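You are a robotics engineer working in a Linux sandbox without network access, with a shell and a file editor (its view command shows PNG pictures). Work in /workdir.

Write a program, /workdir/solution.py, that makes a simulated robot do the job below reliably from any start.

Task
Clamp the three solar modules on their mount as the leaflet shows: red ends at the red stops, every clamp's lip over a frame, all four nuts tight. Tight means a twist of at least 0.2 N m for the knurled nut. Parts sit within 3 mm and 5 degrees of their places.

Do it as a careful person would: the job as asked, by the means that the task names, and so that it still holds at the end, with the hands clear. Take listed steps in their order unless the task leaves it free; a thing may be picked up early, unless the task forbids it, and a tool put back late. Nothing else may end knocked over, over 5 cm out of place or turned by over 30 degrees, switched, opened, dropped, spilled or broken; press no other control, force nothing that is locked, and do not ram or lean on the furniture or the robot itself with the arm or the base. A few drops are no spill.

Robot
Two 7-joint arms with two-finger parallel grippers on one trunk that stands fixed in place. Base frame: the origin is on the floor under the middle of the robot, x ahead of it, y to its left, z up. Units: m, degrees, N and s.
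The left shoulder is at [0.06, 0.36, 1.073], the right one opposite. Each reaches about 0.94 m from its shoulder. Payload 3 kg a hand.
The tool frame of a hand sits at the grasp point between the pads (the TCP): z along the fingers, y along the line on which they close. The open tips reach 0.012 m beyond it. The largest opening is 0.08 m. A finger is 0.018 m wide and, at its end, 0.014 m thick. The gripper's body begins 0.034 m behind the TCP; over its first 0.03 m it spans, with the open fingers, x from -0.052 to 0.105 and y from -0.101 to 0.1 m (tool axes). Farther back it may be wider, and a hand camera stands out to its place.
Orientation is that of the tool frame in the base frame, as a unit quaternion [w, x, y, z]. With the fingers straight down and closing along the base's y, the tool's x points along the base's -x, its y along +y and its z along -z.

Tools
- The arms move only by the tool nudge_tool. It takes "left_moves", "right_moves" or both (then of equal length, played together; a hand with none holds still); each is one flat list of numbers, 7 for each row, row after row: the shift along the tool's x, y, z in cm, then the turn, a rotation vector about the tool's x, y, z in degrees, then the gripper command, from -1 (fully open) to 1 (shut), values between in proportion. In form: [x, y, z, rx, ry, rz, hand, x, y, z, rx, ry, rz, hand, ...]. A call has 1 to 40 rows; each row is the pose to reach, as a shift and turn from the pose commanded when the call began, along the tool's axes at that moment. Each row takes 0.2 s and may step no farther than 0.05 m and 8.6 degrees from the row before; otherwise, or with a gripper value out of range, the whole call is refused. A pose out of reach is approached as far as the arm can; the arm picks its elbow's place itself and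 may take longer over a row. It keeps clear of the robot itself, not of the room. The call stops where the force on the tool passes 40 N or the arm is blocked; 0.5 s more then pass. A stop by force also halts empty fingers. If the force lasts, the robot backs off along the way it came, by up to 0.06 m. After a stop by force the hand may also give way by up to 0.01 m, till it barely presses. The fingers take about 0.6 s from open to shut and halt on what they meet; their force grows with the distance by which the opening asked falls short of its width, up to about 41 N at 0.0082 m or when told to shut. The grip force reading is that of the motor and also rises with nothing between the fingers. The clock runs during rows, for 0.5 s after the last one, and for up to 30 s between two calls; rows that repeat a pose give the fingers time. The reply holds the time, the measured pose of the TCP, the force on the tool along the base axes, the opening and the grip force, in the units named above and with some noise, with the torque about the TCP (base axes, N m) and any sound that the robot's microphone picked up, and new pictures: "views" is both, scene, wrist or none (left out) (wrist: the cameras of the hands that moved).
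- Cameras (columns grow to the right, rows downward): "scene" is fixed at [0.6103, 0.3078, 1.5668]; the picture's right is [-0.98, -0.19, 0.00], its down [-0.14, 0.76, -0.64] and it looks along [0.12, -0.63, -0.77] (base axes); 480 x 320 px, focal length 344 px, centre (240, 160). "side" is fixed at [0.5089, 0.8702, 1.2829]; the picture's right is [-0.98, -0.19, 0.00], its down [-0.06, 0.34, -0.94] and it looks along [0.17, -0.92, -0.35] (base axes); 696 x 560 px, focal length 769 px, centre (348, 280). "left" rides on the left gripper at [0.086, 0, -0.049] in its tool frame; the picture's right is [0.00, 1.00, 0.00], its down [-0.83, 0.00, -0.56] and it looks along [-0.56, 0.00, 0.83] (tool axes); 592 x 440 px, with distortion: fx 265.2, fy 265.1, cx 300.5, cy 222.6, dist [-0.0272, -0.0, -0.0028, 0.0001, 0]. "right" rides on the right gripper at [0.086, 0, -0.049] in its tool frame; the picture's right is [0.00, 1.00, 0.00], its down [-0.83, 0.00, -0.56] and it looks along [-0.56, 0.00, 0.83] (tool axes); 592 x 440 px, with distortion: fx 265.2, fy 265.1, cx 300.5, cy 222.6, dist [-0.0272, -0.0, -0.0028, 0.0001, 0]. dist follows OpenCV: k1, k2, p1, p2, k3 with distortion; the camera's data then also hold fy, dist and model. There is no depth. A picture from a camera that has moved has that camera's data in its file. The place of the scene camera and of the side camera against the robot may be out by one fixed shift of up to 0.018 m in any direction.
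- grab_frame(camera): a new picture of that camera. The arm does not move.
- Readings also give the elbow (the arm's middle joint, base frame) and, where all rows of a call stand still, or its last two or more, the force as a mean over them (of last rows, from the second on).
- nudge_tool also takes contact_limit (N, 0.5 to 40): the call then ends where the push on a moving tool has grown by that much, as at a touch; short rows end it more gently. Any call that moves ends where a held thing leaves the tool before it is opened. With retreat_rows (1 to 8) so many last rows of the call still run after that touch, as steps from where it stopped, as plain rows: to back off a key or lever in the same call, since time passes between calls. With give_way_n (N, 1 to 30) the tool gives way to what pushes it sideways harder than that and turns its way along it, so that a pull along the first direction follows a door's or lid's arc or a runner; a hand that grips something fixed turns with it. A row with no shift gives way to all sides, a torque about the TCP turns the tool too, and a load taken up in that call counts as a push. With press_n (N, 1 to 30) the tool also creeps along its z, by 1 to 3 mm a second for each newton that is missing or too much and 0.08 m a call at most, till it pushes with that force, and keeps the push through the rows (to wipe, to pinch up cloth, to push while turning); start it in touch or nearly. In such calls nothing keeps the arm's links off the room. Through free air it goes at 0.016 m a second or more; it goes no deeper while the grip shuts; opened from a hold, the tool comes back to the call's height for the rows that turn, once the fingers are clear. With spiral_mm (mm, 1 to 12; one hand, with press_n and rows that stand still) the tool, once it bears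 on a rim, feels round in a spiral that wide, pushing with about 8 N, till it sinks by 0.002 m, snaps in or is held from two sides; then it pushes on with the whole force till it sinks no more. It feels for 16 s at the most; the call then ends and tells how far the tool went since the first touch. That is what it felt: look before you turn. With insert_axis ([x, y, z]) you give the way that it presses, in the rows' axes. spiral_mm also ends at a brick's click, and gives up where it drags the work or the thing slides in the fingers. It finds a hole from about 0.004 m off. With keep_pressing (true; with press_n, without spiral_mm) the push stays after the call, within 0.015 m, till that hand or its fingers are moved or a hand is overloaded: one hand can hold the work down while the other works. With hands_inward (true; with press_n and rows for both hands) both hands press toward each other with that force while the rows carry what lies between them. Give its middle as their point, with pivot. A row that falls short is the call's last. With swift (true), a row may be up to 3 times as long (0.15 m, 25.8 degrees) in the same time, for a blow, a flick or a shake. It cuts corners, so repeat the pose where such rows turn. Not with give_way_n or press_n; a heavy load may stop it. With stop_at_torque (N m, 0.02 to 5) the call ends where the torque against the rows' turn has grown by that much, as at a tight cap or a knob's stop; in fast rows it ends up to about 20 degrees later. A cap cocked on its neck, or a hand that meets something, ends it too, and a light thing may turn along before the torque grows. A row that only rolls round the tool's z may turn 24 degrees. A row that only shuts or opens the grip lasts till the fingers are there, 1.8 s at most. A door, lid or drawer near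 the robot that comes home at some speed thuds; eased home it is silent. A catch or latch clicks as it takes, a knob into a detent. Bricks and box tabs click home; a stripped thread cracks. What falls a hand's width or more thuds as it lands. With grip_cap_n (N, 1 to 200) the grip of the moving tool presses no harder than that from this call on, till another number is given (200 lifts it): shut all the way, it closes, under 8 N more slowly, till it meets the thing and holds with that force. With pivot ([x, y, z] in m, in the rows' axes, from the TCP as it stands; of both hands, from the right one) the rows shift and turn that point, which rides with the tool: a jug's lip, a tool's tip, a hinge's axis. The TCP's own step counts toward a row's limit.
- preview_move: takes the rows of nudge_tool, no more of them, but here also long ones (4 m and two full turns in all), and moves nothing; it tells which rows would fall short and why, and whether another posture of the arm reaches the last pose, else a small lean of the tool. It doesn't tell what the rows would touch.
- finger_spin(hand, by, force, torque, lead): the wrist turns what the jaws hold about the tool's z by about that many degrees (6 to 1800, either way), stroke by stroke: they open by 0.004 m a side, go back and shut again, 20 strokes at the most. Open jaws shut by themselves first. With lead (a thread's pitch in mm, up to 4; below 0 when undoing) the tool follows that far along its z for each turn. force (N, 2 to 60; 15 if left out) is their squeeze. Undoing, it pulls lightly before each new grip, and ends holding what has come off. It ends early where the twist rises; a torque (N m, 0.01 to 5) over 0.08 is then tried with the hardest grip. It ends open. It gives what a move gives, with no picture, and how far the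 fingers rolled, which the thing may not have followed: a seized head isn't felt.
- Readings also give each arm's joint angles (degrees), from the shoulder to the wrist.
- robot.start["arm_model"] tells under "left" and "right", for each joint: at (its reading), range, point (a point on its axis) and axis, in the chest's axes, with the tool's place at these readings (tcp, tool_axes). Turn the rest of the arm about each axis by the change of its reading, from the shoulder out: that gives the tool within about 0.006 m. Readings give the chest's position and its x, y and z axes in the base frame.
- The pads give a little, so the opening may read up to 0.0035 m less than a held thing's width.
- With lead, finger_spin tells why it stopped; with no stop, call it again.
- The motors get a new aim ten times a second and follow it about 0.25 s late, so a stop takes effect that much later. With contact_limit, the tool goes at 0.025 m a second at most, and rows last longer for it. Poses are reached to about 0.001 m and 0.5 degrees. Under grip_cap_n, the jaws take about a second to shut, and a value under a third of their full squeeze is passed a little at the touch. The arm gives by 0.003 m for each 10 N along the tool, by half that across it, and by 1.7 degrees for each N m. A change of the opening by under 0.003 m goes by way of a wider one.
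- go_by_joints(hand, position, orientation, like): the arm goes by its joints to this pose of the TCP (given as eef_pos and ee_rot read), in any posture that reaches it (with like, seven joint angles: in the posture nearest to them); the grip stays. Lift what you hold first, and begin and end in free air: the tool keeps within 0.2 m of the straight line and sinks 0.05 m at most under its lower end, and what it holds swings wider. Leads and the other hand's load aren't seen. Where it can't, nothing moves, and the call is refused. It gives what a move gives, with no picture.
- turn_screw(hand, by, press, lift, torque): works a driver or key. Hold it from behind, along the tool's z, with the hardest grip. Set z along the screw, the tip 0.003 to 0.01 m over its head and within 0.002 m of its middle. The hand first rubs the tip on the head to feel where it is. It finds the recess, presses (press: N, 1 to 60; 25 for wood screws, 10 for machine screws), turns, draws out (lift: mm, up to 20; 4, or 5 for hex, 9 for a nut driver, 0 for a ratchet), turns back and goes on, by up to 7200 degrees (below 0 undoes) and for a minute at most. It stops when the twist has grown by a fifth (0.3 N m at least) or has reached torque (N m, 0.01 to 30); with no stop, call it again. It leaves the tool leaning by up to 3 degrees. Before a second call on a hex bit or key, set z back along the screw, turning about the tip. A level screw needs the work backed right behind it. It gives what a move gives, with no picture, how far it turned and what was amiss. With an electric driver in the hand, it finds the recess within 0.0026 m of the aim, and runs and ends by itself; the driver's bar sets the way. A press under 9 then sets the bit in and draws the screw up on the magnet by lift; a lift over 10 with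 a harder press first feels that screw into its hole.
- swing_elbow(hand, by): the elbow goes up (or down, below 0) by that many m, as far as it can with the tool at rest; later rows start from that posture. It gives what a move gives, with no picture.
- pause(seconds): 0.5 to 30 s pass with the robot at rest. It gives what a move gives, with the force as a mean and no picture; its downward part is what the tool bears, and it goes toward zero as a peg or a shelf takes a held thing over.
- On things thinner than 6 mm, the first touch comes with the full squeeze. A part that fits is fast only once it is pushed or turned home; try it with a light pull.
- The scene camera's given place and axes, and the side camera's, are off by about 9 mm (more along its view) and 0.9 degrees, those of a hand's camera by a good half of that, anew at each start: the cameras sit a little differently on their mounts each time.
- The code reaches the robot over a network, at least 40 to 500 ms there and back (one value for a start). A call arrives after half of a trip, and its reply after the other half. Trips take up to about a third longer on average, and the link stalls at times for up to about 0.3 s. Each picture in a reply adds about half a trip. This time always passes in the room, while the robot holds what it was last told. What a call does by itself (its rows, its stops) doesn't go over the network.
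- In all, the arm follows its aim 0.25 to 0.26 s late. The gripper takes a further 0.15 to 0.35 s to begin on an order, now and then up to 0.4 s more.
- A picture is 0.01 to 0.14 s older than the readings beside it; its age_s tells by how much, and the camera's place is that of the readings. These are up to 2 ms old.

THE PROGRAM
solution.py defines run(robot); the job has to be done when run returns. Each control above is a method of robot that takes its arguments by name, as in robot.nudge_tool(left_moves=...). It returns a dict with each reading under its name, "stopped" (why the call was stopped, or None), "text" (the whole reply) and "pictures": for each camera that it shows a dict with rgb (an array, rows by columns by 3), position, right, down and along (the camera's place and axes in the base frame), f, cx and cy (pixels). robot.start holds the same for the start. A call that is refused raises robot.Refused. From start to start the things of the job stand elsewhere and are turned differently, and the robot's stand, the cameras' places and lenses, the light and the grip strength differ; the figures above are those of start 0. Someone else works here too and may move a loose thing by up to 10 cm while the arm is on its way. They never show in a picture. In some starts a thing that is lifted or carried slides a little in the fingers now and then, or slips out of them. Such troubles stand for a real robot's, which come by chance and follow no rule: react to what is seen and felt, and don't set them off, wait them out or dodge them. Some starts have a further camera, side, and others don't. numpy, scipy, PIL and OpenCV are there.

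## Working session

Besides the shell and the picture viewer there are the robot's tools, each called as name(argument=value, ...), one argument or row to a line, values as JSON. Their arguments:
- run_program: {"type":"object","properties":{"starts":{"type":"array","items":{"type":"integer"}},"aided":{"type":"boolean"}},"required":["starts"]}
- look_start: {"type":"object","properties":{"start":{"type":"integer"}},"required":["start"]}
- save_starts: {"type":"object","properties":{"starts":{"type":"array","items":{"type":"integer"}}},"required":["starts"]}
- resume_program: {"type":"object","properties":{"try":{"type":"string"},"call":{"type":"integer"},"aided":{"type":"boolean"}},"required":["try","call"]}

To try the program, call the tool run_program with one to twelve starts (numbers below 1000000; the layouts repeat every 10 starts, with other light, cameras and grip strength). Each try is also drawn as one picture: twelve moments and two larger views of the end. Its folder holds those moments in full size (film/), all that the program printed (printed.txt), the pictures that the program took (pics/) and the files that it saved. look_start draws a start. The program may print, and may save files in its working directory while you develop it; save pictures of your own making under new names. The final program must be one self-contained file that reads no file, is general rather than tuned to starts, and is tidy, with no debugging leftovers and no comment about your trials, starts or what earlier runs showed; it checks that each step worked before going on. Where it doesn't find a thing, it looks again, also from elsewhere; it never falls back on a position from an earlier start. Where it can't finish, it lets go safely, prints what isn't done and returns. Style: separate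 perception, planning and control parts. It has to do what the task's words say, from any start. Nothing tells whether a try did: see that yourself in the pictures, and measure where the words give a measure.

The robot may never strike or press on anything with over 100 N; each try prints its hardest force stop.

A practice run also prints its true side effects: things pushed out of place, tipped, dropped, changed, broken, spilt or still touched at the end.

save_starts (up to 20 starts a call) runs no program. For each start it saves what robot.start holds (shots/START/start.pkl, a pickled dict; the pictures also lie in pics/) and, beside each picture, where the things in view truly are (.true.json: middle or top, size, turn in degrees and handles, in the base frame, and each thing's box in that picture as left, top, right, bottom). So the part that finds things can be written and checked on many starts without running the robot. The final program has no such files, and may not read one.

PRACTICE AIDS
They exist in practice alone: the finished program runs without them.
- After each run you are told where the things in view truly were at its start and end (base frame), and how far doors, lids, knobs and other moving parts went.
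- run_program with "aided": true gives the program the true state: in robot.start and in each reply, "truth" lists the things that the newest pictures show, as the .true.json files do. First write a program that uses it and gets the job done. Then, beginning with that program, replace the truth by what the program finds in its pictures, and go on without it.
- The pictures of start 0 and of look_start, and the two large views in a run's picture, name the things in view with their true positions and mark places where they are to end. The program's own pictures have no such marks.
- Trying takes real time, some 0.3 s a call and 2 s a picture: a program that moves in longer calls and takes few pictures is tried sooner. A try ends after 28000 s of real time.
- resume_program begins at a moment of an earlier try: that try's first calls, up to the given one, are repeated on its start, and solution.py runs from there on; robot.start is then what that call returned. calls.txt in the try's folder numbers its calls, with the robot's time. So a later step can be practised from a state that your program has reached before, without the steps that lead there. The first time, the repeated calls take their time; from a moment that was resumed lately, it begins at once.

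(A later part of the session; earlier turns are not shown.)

run_program(
  starts=[160,161,162,163,164,165,166,167,168,169],
)

```text
start 160: the program ran to its end; ended at 968 s after 359 calls; force stops 0; side effects: none; picture: runs/031_start160/film.png
truly, at the start (base frame, m): solar module middle [0.726, 0.013, 0.747], turned 99.0 degrees; solar module middle [0.845, -0.468, 0.747], turned -91.0 degrees; solar module middle [0.724, -0.609, 0.747], turned -108.0 degrees; end clamp middle [0.557, -0.025, 0.749], turned 45.0 degrees; mid clamp middle [0.577, -0.217, 0.747], turned -155.0 degrees; mid clamp middle [0.667, -0.156, 0.747], turned -158.0 degrees; end clamp middle [0.636, -0.306, 0.749], turned 123.0 degrees; knurled nut middle [0.641, -0.22, 0.748], turned 105.0 degrees; knurled nut middle [0.664, -0.444, 0.748], turned 22.0 degrees; knurled nut middle [0.754, -0.301, 0.748], turned 36.0 degrees; knurled nut middle [0.556, -0.475, 0.748], turned -130.0 degrees
truly, at the end (base frame, m): solar module middle [0.789, -0.305, 0.777], turned -90.0 degrees; solar module middle [0.789, -0.23, 0.777], turned 91.0 degrees; solar module middle [0.791, -0.155, 0.777], turned -90.0 degrees; end clamp middle [0.791, -0.339, 0.779], turned 90.0 degrees; mid clamp middle [0.791, -0.193, 0.78], turned -89.0 degrees; mid clamp middle [0.789, -0.267, 0.78], turned -89.0 degrees; end clamp middle [0.791, -0.121, 0.779], turned -89.0 degrees; knurled nut middle [0.79, -0.118, 0.796], turned 78.0 degrees; knurled nut middle [0.79, -0.267, 0.796], turned 23.0 degrees; knurled nut middle [0.79, -0.193, 0.796], turned -78.0 degrees; knurled nut middle [0.79, -0.343, 0.796], turned 122.0 degrees
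Done: all parts sit, all nuts are tight.

start 161: the program ran to its end; ended at 984 s after 393 calls; force stops 0; side effects: none; picture: runs/031_start161/film.png
truly, at the start (base frame, m): solar module middle [0.818, -0.027, 0.747], turned 83.0 degrees; solar module middle [0.712, -0.447, 0.747], turned -91.0 degrees; solar module middle [0.75, -0.585, 0.747], turned -29.0 degrees; end clamp middle [0.866, 0.063, 0.749], turned 44.0 degrees; mid clamp middle [0.639, -0.12, 0.747], turned 79.0 degrees; mid clamp middle [0.561, -0.015, 0.747], turned -179.0 degrees; end clamp middle [0.561, -0.284, 0.749], turned -124.0 degrees; knurled nut middle [0.674, -0.248, 0.748], turned -12.0 degrees; knurled nut middle [0.625, -0.325, 0.748], turned 16.0 degrees; knurled nut middle [0.608, -0.439, 0.748], turned 51.0 degrees; knurled nut middle [0.577, -0.509, 0.748], turned 42.0 degrees
truly, at the end (base frame, m): solar module middle [0.791, -0.155, 0.777], turned -90.0 degrees; solar module middle [0.791, -0.23, 0.777], turned 90.0 degrees; solar module middle [0.789, -0.305, 0.777], turned -90.0 degrees; end clamp middle [0.791, -0.34, 0.779], turned 90.0 degrees; mid clamp middle [0.791, -0.192, 0.78], turned 90.0 degrees; mid clamp middle [0.79, -0.267, 0.78], turned -89.0 degrees; end clamp middle [0.791, -0.121, 0.779], turned -90.0 degrees; knurled nut middle [0.79, -0.117, 0.796], turned -26.0 degrees; knurled nut middle [0.79, -0.342, 0.796], turned -45.0 degrees; knurled nut middle [0.79, -0.267, 0.796], turned 68.0 degrees; knurled nut middle [0.79, -0.193, 0.796], turned -100.0 degrees
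Setback: the fingers did not close on the end clamp.
Done: all parts sit, all nuts are tight.

start 162: the program ran to its end; ended at 847 s after 328 calls; force stops 0; side effects: none; picture: runs/031_start162/film.png
truly, at the start (base frame, m): solar module middle [0.687, 0.008, 0.747], turned -97.0 degrees; solar module middle [0.795, -0.429, 0.747], turned 105.0 degrees; solar module middle [0.75, -0.579, 0.747], turned -18.0 degrees; end clamp middle [0.567, 0.08, 0.749], turned 135.0 degrees; mid clamp middle [0.609, -0.08, 0.747], turned -45.0 degrees; mid clamp middle [0.602, -0.203, 0.747], turned -19.0 degrees; end clamp middle [0.691, -0.214, 0.749], turned 2.0 degrees; knurled nut middle [0.696, -0.271, 0.748], turned -2.0 degrees; knurled nut middle [0.625, -0.295, 0.748], turned -111.0 degrees; knurled nut middle [0.612, -0.379, 0.748], turned 51.0 degrees; knurled nut middle [0.671, -0.464, 0.748], turned -131.0 degrees
truly, at the end (base frame, m): solar module middle [0.79, -0.23, 0.777], turned 90.0 degrees; solar module middle [0.79, -0.155, 0.777], turned -90.0 degrees; solar module middle [0.79, -0.306, 0.777], turned -90.0 degrees; end clamp middle [0.79, -0.122, 0.779], turned -90.0 degrees; mid clamp middle [0.789, -0.268, 0.78], turned 93.0 degrees; mid clamp middle [0.79, -0.193, 0.78], turned -89.0 degrees; end clamp middle [0.79, -0.34, 0.779], turned 90.0 degrees; knurled nut middle [0.79, -0.117, 0.796], turned -12.0 degrees; knurled nut middle [0.79, -0.342, 0.796], turned 179.0 degrees; knurled nut middle [0.79, -0.193, 0.796], turned -70.0 degrees; knurled nut middle [0.79, -0.267, 0.796], turned -120.0 degrees
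Done: all parts sit, all nuts are tight.

start 163: the program ran to its end; ended at 862 s after 375 calls; force stops 0; side effects: none; picture: runs/031_start163/film.png
truly, at the start (base frame, m): solar module middle [0.804, 0.063, 0.747], turned 128.0 degrees; solar module middle [0.828, -0.416, 0.747], turned -65.0 degrees; solar module middle [0.742, -0.538, 0.747], turned -88.0 degrees; end clamp middle [0.623, -0.009, 0.749], turned -154.0 degrees; mid clamp middle [0.599, -0.098, 0.747], turned 115.0 degrees; mid clamp middle [0.685, -0.082, 0.747], turned -73.0 degrees; end clamp middle [0.625, -0.195, 0.749], turned 71.0 degrees; knurled nut middle [0.758, -0.214, 0.748], turned 103.0 degrees; knurled nut middle [0.613, -0.317, 0.748], turned -120.0 degrees; knurled nut middle [0.643, -0.373, 0.748], turned 123.0 degrees; knurled nut middle [0.584, -0.369, 0.748], turned -171.0 degrees
truly, at the end (base frame, m): solar module middle [0.79, -0.105, 0.777], turned -90.0 degrees; solar module middle [0.791, -0.181, 0.777], turned 90.0 degrees; solar module middle [0.79, -0.256, 0.777], turned -90.0 degrees; end clamp middle [0.791, -0.071, 0.779], turned -90.0 degrees; mid clamp middle [0.79, -0.218, 0.78], turned -89.0 degrees; mid clamp middle [0.79, -0.143, 0.78], turned 91.0 degrees; end clamp middle [0.79, -0.29, 0.779], turned 90.0 degrees; knurled nut middle [0.79, -0.068, 0.796], turned 52.0 degrees; knurled nut middle [0.79, -0.217, 0.796], turned -103.0 degrees; knurled nut middle [0.79, -0.143, 0.796], turned -20.0 degrees; knurled nut middle [0.79, -0.292, 0.796], turned 79.0 degrees
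Done: all parts sit, all nuts are tight.

start 164: the program ran to its end; ended at 854 s after 364 calls; force stops 0; side effects: none; picture: runs/031_start164/film.png
truly, at the start (base frame, m): solar module middle [0.837, 0.028, 0.747], turned -160.0 degrees; solar module middle [0.693, -0.477, 0.747], turned 83.0 degrees; solar module middle [0.779, -0.598, 0.747], turned -64.0 degrees; end clamp middle [0.674, -0.015, 0.749], turned -153.0 degrees; mid clamp middle [0.617, 0.048, 0.747], turned 159.0 degrees; mid clamp middle [0.652, -0.152, 0.747], turned 94.0 degrees; end clamp middle [0.676, -0.204, 0.749], turned 87.0 degrees; knurled nut middle [0.644, -0.369, 0.748], turned 162.0 degrees; knurled nut middle [0.605, -0.201, 0.748], turned 166.0 degrees; knurled nut middle [0.572, -0.285, 0.748], turned 161.0 degrees; knurled nut middle [0.577, -0.39, 0.748], turned 49.0 degrees
truly, at the end (base frame, m): solar module middle [0.789, -0.156, 0.777], turned -90.0 degrees; solar module middle [0.79, -0.23, 0.777], turned 90.0 degrees; solar module middle [0.789, -0.306, 0.777], turned -90.0 degrees; end clamp middle [0.79, -0.122, 0.779], turned -90.0 degrees; mid clamp middle [0.79, -0.268, 0.78], turned -89.0 degrees; mid clamp middle [0.79, -0.193, 0.78], turned 92.0 degrees; end clamp middle [0.79, -0.339, 0.779], turned 90.0 degrees; knurled nut middle [0.79, -0.117, 0.796], turned 69.0 degrees; knurled nut middle [0.79, -0.342, 0.796], turned 60.0 degrees; knurled nut middle [0.79, -0.267, 0.796], turned 163.0 degrees; knurled nut middle [0.79, -0.193, 0.796], turned -92.0 degrees
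Done: all parts sit, all nuts are tight.

start 165: the program ran to its end; ended at 876 s after 376 calls; force stops 0; side effects: none; picture: runs/031_start165/film.png
truly, at the start (base frame, m): solar module middle [0.847, 0.043, 0.747], turned -106.0 degrees; solar module middle [0.795, -0.431, 0.747], turned -106.0 degrees; solar module middle [0.744, -0.568, 0.747], turned 158.0 degrees; end clamp middle [0.624, 0.09, 0.749], turned 140.0 degrees; mid clamp middle [0.587, 0.004, 0.747], turned 146.0 degrees; mid clamp middle [0.691, -0.203, 0.747], turned 18.0 degrees; end clamp middle [0.694, -0.285, 0.749], turned -173.0 degrees; knurled nut middle [0.55, -0.226, 0.748], turned -37.0 degrees; knurled nut middle [0.551, -0.297, 0.748], turned 161.0 degrees; knurled nut middle [0.623, -0.407, 0.748], turned -87.0 degrees; knurled nut middle [0.549, -0.374, 0.748], turned -160.0 degrees
truly, at the end (base frame, m): solar module middle [0.79, -0.155, 0.777], turned -90.0 degrees; solar module middle [0.79, -0.305, 0.777], turned -90.0 degrees; solar module middle [0.79, -0.231, 0.777], turned 90.0 degrees; end clamp middle [0.79, -0.122, 0.779], turned -90.0 degrees; mid clamp middle [0.79, -0.268, 0.78], turned -89.0 degrees; mid clamp middle [0.79, -0.192, 0.78], turned 91.0 degrees; end clamp middle [0.79, -0.339, 0.779], turned 90.0 degrees; knurled nut middle [0.79, -0.267, 0.796], turned -29.0 degrees; knurled nut middle [0.79, -0.117, 0.796], turned 66.0 degrees; knurled nut middle [0.79, -0.193, 0.796], turned 140.0 degrees; knurled nut middle [0.79, -0.343, 0.796], turned 81.0 degrees
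Done: all parts sit, all nuts are tight.

start 166: the program ran to its end; ended at 922 s after 364 calls; force stops 0; side effects: none; picture: runs/031_start166/film.png
truly, at the start (base frame, m): solar module middle [0.826, 0.043, 0.747], turned 116.0 degrees; solar module middle [0.906, -0.463, 0.747], turned -90.0 degrees; solar module middle [0.731, -0.551, 0.747], turned 111.0 degrees; end clamp middle [0.563, 0.06, 0.749], turned 54.0 degrees; mid clamp middle [0.601, -0.103, 0.747], turned 30.0 degrees; mid clamp middle [0.59, -0.027, 0.747], turned -157.0 degrees; end clamp middle [0.557, -0.195, 0.749], turned 77.0 degrees; knurled nut middle [0.756, -0.145, 0.748], turned 91.0 degrees; knurled nut middle [0.751, -0.319, 0.748], turned 85.0 degrees; knurled nut middle [0.611, -0.336, 0.748], turned -164.0 degrees; knurled nut middle [0.668, -0.449, 0.748], turned 67.0 degrees
truly, at the end (base frame, m): solar module middle [0.79, -0.155, 0.777], turned -89.0 degrees; solar module middle [0.79, -0.305, 0.777], turned -90.0 degrees; solar module middle [0.791, -0.23, 0.777], turned 90.0 degrees; end clamp middle [0.79, -0.121, 0.779], turned -90.0 degrees; mid clamp middle [0.791, -0.193, 0.78], turned 91.0 degrees; mid clamp middle [0.789, -0.268, 0.78], turned -89.0 degrees; end clamp middle [0.791, -0.338, 0.779], turned 90.0 degrees; knurled nut middle [0.79, -0.343, 0.796], turned -75.0 degrees; knurled nut middle [0.79, -0.117, 0.796], turned 47.0 degrees; knurled nut middle [0.79, -0.193, 0.796], turned 74.0 degrees; knurled nut middle [0.79, -0.267, 0.796], turned 71.0 degrees
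Done: all parts sit, all nuts are tight.

start 167: the program ran to its end; ended at 961 s after 383 calls; force stops 0; side effects: none; picture: runs/031_start167/film.png
truly, at the start (base frame, m): solar module middle [0.751, 0.014, 0.747], turned -133.0 degrees; solar module middle [0.703, -0.443, 0.747], turned -88.0 degrees; solar module middle [0.688, -0.588, 0.747], turned -140.0 degrees; end clamp middle [0.631, -0.041, 0.749], turned -40.0 degrees; mid clamp middle [0.545, -0.073, 0.747], turned 5.0 degrees; mid clamp middle [0.654, -0.157, 0.747], turned -83.0 degrees; end clamp middle [0.644, -0.226, 0.749], turned 41.0 degrees; knurled nut middle [0.573, -0.253, 0.748], turned 58.0 degrees; knurled nut middle [0.614, -0.35, 0.748], turned -73.0 degrees; knurled nut middle [0.632, -0.283, 0.748], turned 93.0 degrees; knurled nut middle [0.593, -0.427, 0.748], turned -171.0 degrees
truly, at the end (base frame, m): solar module middle [0.79, -0.229, 0.777], turned 90.0 degrees; solar module middle [0.791, -0.155, 0.777], turned -90.0 degrees; solar module middle [0.79, -0.306, 0.777], turned -90.0 degrees; end clamp middle [0.79, -0.12, 0.779], turned -90.0 degrees; mid clamp middle [0.789, -0.268, 0.78], turned 90.0 degrees; mid clamp middle [0.791, -0.192, 0.78], turned -91.0 degrees; end clamp middle [0.79, -0.34, 0.779], turned 90.0 degrees; knurled nut middle [0.79, -0.267, 0.796], turned 69.0 degrees; knurled nut middle [0.79, -0.342, 0.796], turned -86.0 degrees; knurled nut middle [0.79, -0.118, 0.796], turned 40.0 degrees; knurled nut middle [0.79, -0.193, 0.796], turned 50.0 degrees
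Setback: the fingers did not close on the solar module.
Setback: the knurled nut slipped out of the fingers.
Done: all parts sit, all nuts are tight.

start 168: the program ran to its end; ended at 1139 s after 432 calls; force stops 0; side effects: none; picture: runs/031_start168/film.png
truly, at the start (base frame, m): solar module middle [0.863, 0.066, 0.747], turned 35.0 degrees; solar module middle [0.776, -0.393, 0.747], turned -85.0 degrees; solar module middle [0.848, -0.48, 0.747], turned -87.0 degrees; end clamp middle [0.673, 0.13, 0.749], turned -65.0 degrees; mid clamp middle [0.683, 0.005, 0.747], turned 106.0 degrees; mid clamp middle [0.654, -0.111, 0.747], turned 100.0 degrees; end clamp middle [0.58, -0.154, 0.749], turned 156.0 degrees; knurled nut middle [0.645, -0.185, 0.748], turned 148.0 degrees; knurled nut middle [0.755, -0.2, 0.748], turned -135.0 degrees; knurled nut middle [0.684, -0.267, 0.748], turned -118.0 degrees; knurled nut middle [0.632, -0.26, 0.748], turned -4.0 degrees
truly, at the end (base frame, m): solar module middle [0.791, -0.105, 0.777], turned -90.0 degrees; solar module middle [0.791, -0.255, 0.777], turned -90.0 degrees; solar module middle [0.79, -0.181, 0.777], turned 90.0 degrees; end clamp middle [0.791, -0.07, 0.779], turned -90.0 degrees; mid clamp middle [0.791, -0.218, 0.78], turned -89.0 degrees; mid clamp middle [0.789, -0.143, 0.78], turned 91.0 degrees; end clamp middle [0.79, -0.289, 0.779], turned 90.0 degrees; knurled nut middle [0.79, -0.217, 0.796], turned 77.0 degrees; knurled nut middle [0.79, -0.068, 0.796], turned -140.0 degrees; knurled nut middle [0.79, -0.293, 0.796], turned -155.0 degrees; knurled nut middle [0.79, -0.143, 0.796], turned 153.0 degrees
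Setback: the knurled nut slipped out of the fingers.
Done: all parts sit, all nuts are tight.

start 169: the program ran to its end; ended at 1022 s after 381 calls; force stops 0; side effects: none; picture: runs/031_start169/film.png
truly, at the start (base frame, m): solar module middle [0.832, 0.049, 0.747], turned -96.0 degrees; solar module middle [0.802, -0.462, 0.747], turned -71.0 degrees; solar module middle [0.655, -0.596, 0.747], turned 158.0 degrees; end clamp middle [0.6, 0.077, 0.749], turned -152.0 degrees; mid clamp middle [0.67, -0.04, 0.747], turned 17.0 degrees; mid clamp middle [0.868, -0.032, 0.747], turned -13.0 degrees; end clamp middle [0.653, -0.106, 0.749], turned 80.0 degrees; knurled nut middle [0.646, -0.176, 0.748], turned 126.0 degrees; knurled nut middle [0.619, -0.265, 0.748], turned 56.0 degrees; knurled nut middle [0.669, -0.418, 0.748], turned -92.0 degrees; knurled nut middle [0.552, -0.358, 0.748], turned -93.0 degrees
truly, at the end (base frame, m): solar module middle [0.79, -0.231, 0.777], turned 90.0 degrees; solar module middle [0.791, -0.305, 0.777], turned -90.0 degrees; solar module middle [0.79, -0.155, 0.777], turned -90.0 degrees; end clamp middle [0.791, -0.121, 0.779], turned -90.0 degrees; mid clamp middle [0.789, -0.193, 0.78], turned 89.0 degrees; mid clamp middle [0.789, -0.268, 0.78], turned 89.0 degrees; end clamp middle [0.79, -0.339, 0.779], turned 90.0 degrees; knurled nut middle [0.79, -0.118, 0.796], turned 90.0 degrees; knurled nut middle [0.79, -0.342, 0.796], turned -4.0 degrees; knurled nut middle [0.79, -0.193, 0.796], turned 101.0 degrees; knurled nut middle [0.79, -0.267, 0.796], turned -92.0 degrees
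Done: all parts sit, all nuts are tight.
```

```bash
cd /workdir && python - <<'E'
import glob,cv2,numpy as np
ims=[]
for d in sorted(glob.glob('runs/031_start*')):
    f=sorted(glob.glob(d+'/pics/*_right.png'))[-2]
    im=cv2.imread(f)[::-1,::-1];im=np.ascontiguousarray(im[90:350,60:532]);cv2.putText(im,d[-3:],(5,22),0,0.8,(0,255,255),2);ims.append(im)
ims+=[np.zeros_like(ims[0])]*2
cv2.imwrite('view/ends_031.png',np.vstack([np.hstack(ims[i:i+3]) for i in range(0,12,3)]))
E
md5sum solution.py runs/031_start169/solution.py; cat runs/028_*/printed.txt runs/031_*/printed.txt | sed 's/solar module\|mid clamp\|end clamp\|knurled nut/PART/' | sort | uniq -c; echo "tries with slips: $(grep -l slipped runs/028_*/printed.txt runs/031_*/printed.txt | wc -l)"
```

```text
67581a93e4ff6dd67fb3a94fc74d65e9  solution.py
67581a93e4ff6dd67fb3a94fc74d65e9  runs/031_start169/solution.py
     22 Done: all parts sit, all nuts are tight.
     14 Setback: the PART slipped out of the fingers.
      3 Setback: the fingers did not close on the PART.
      1 Setback: the fingers met something on their way to the PART.
      1 Setback: the hand can't bring the PART to its place as it is held.
tries with slips: 6
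```

View /workdir/view/ends_031.png

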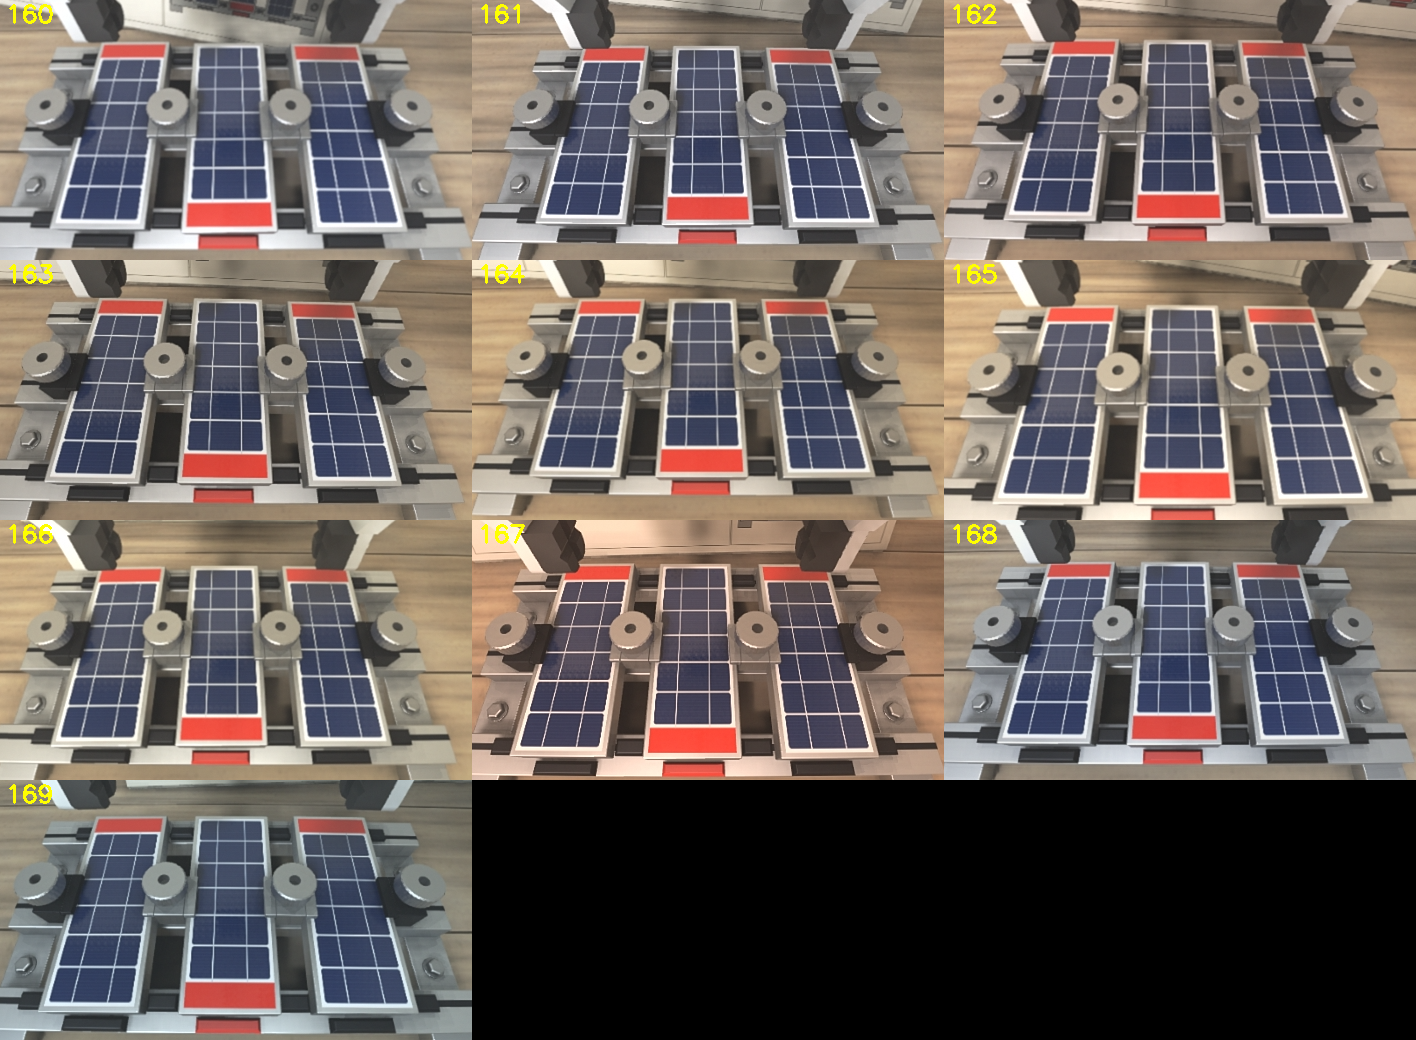

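```bash
cd /workdir && md5sum solution.py dev/final_028.py && wc -l solution.py && python3 -m py_compile solution.py && echo compiled && grep -n -E "open\(|truth|pickle|imwrite|\.save\(|np\.load|start [0-9]+|trial" solution.py | head -20; ls -t | head -20
```

```text
67581a93e4ff6dd67fb3a94fc74d65e9  solution.py
67581a93e4ff6dd67fb3a94fc74d65e9  dev/final_028.py
2179 solution.py
compiled
__pycache__
view
runs
solution.py
dev
src_v4
src
src_v3
src_v2
src_v1
shots
pics
start0
```

View /workdir/view/ends_031.png

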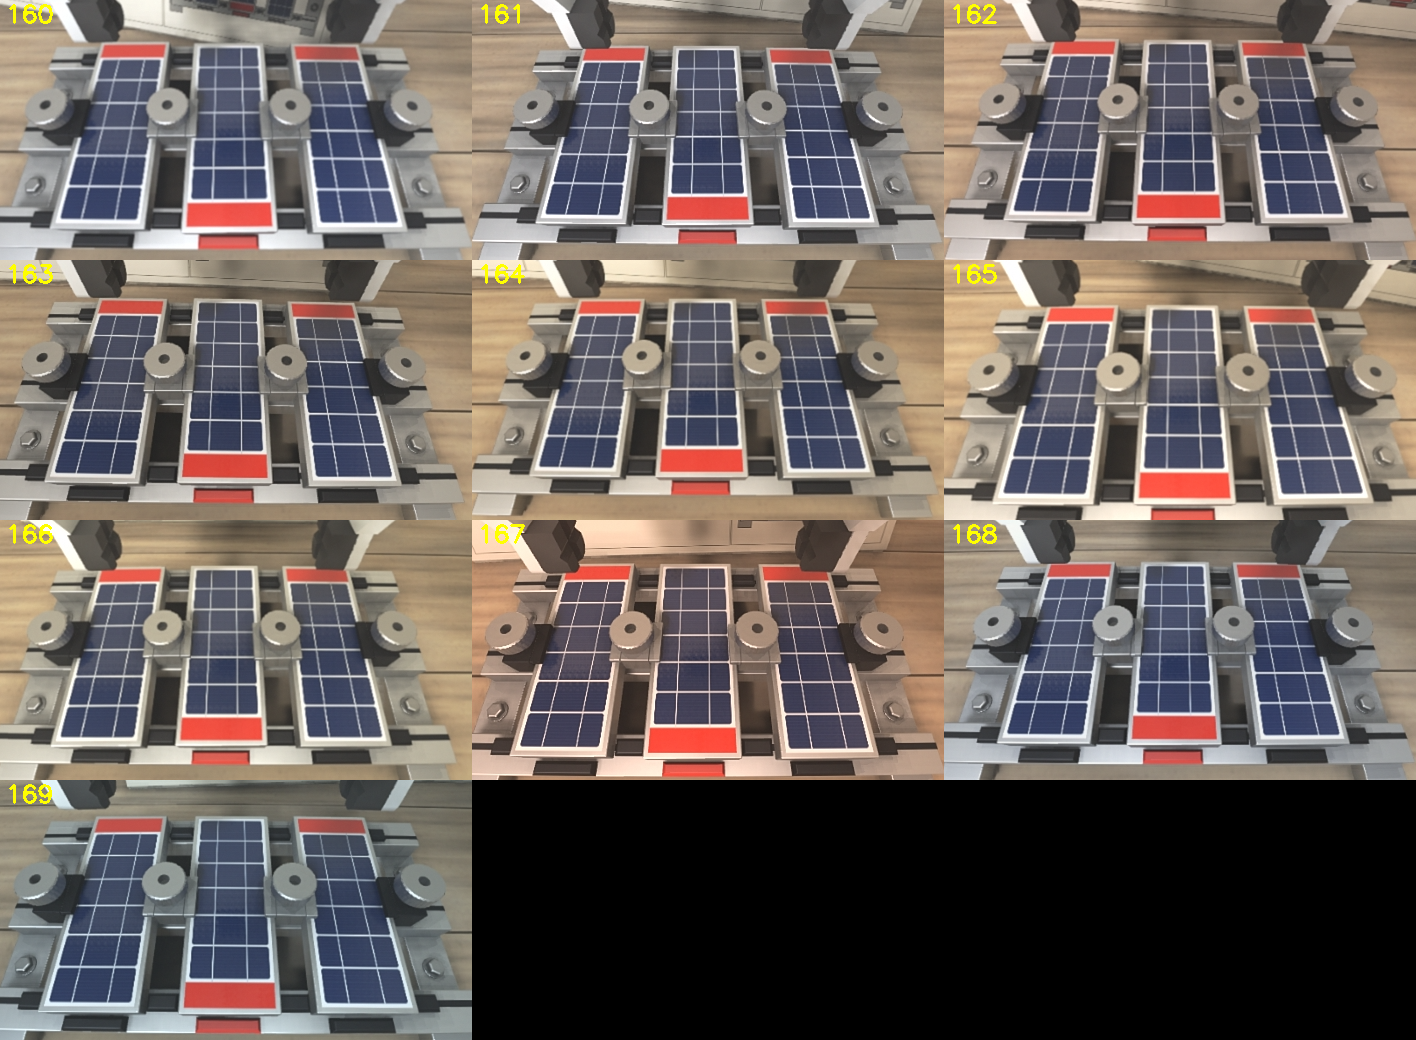

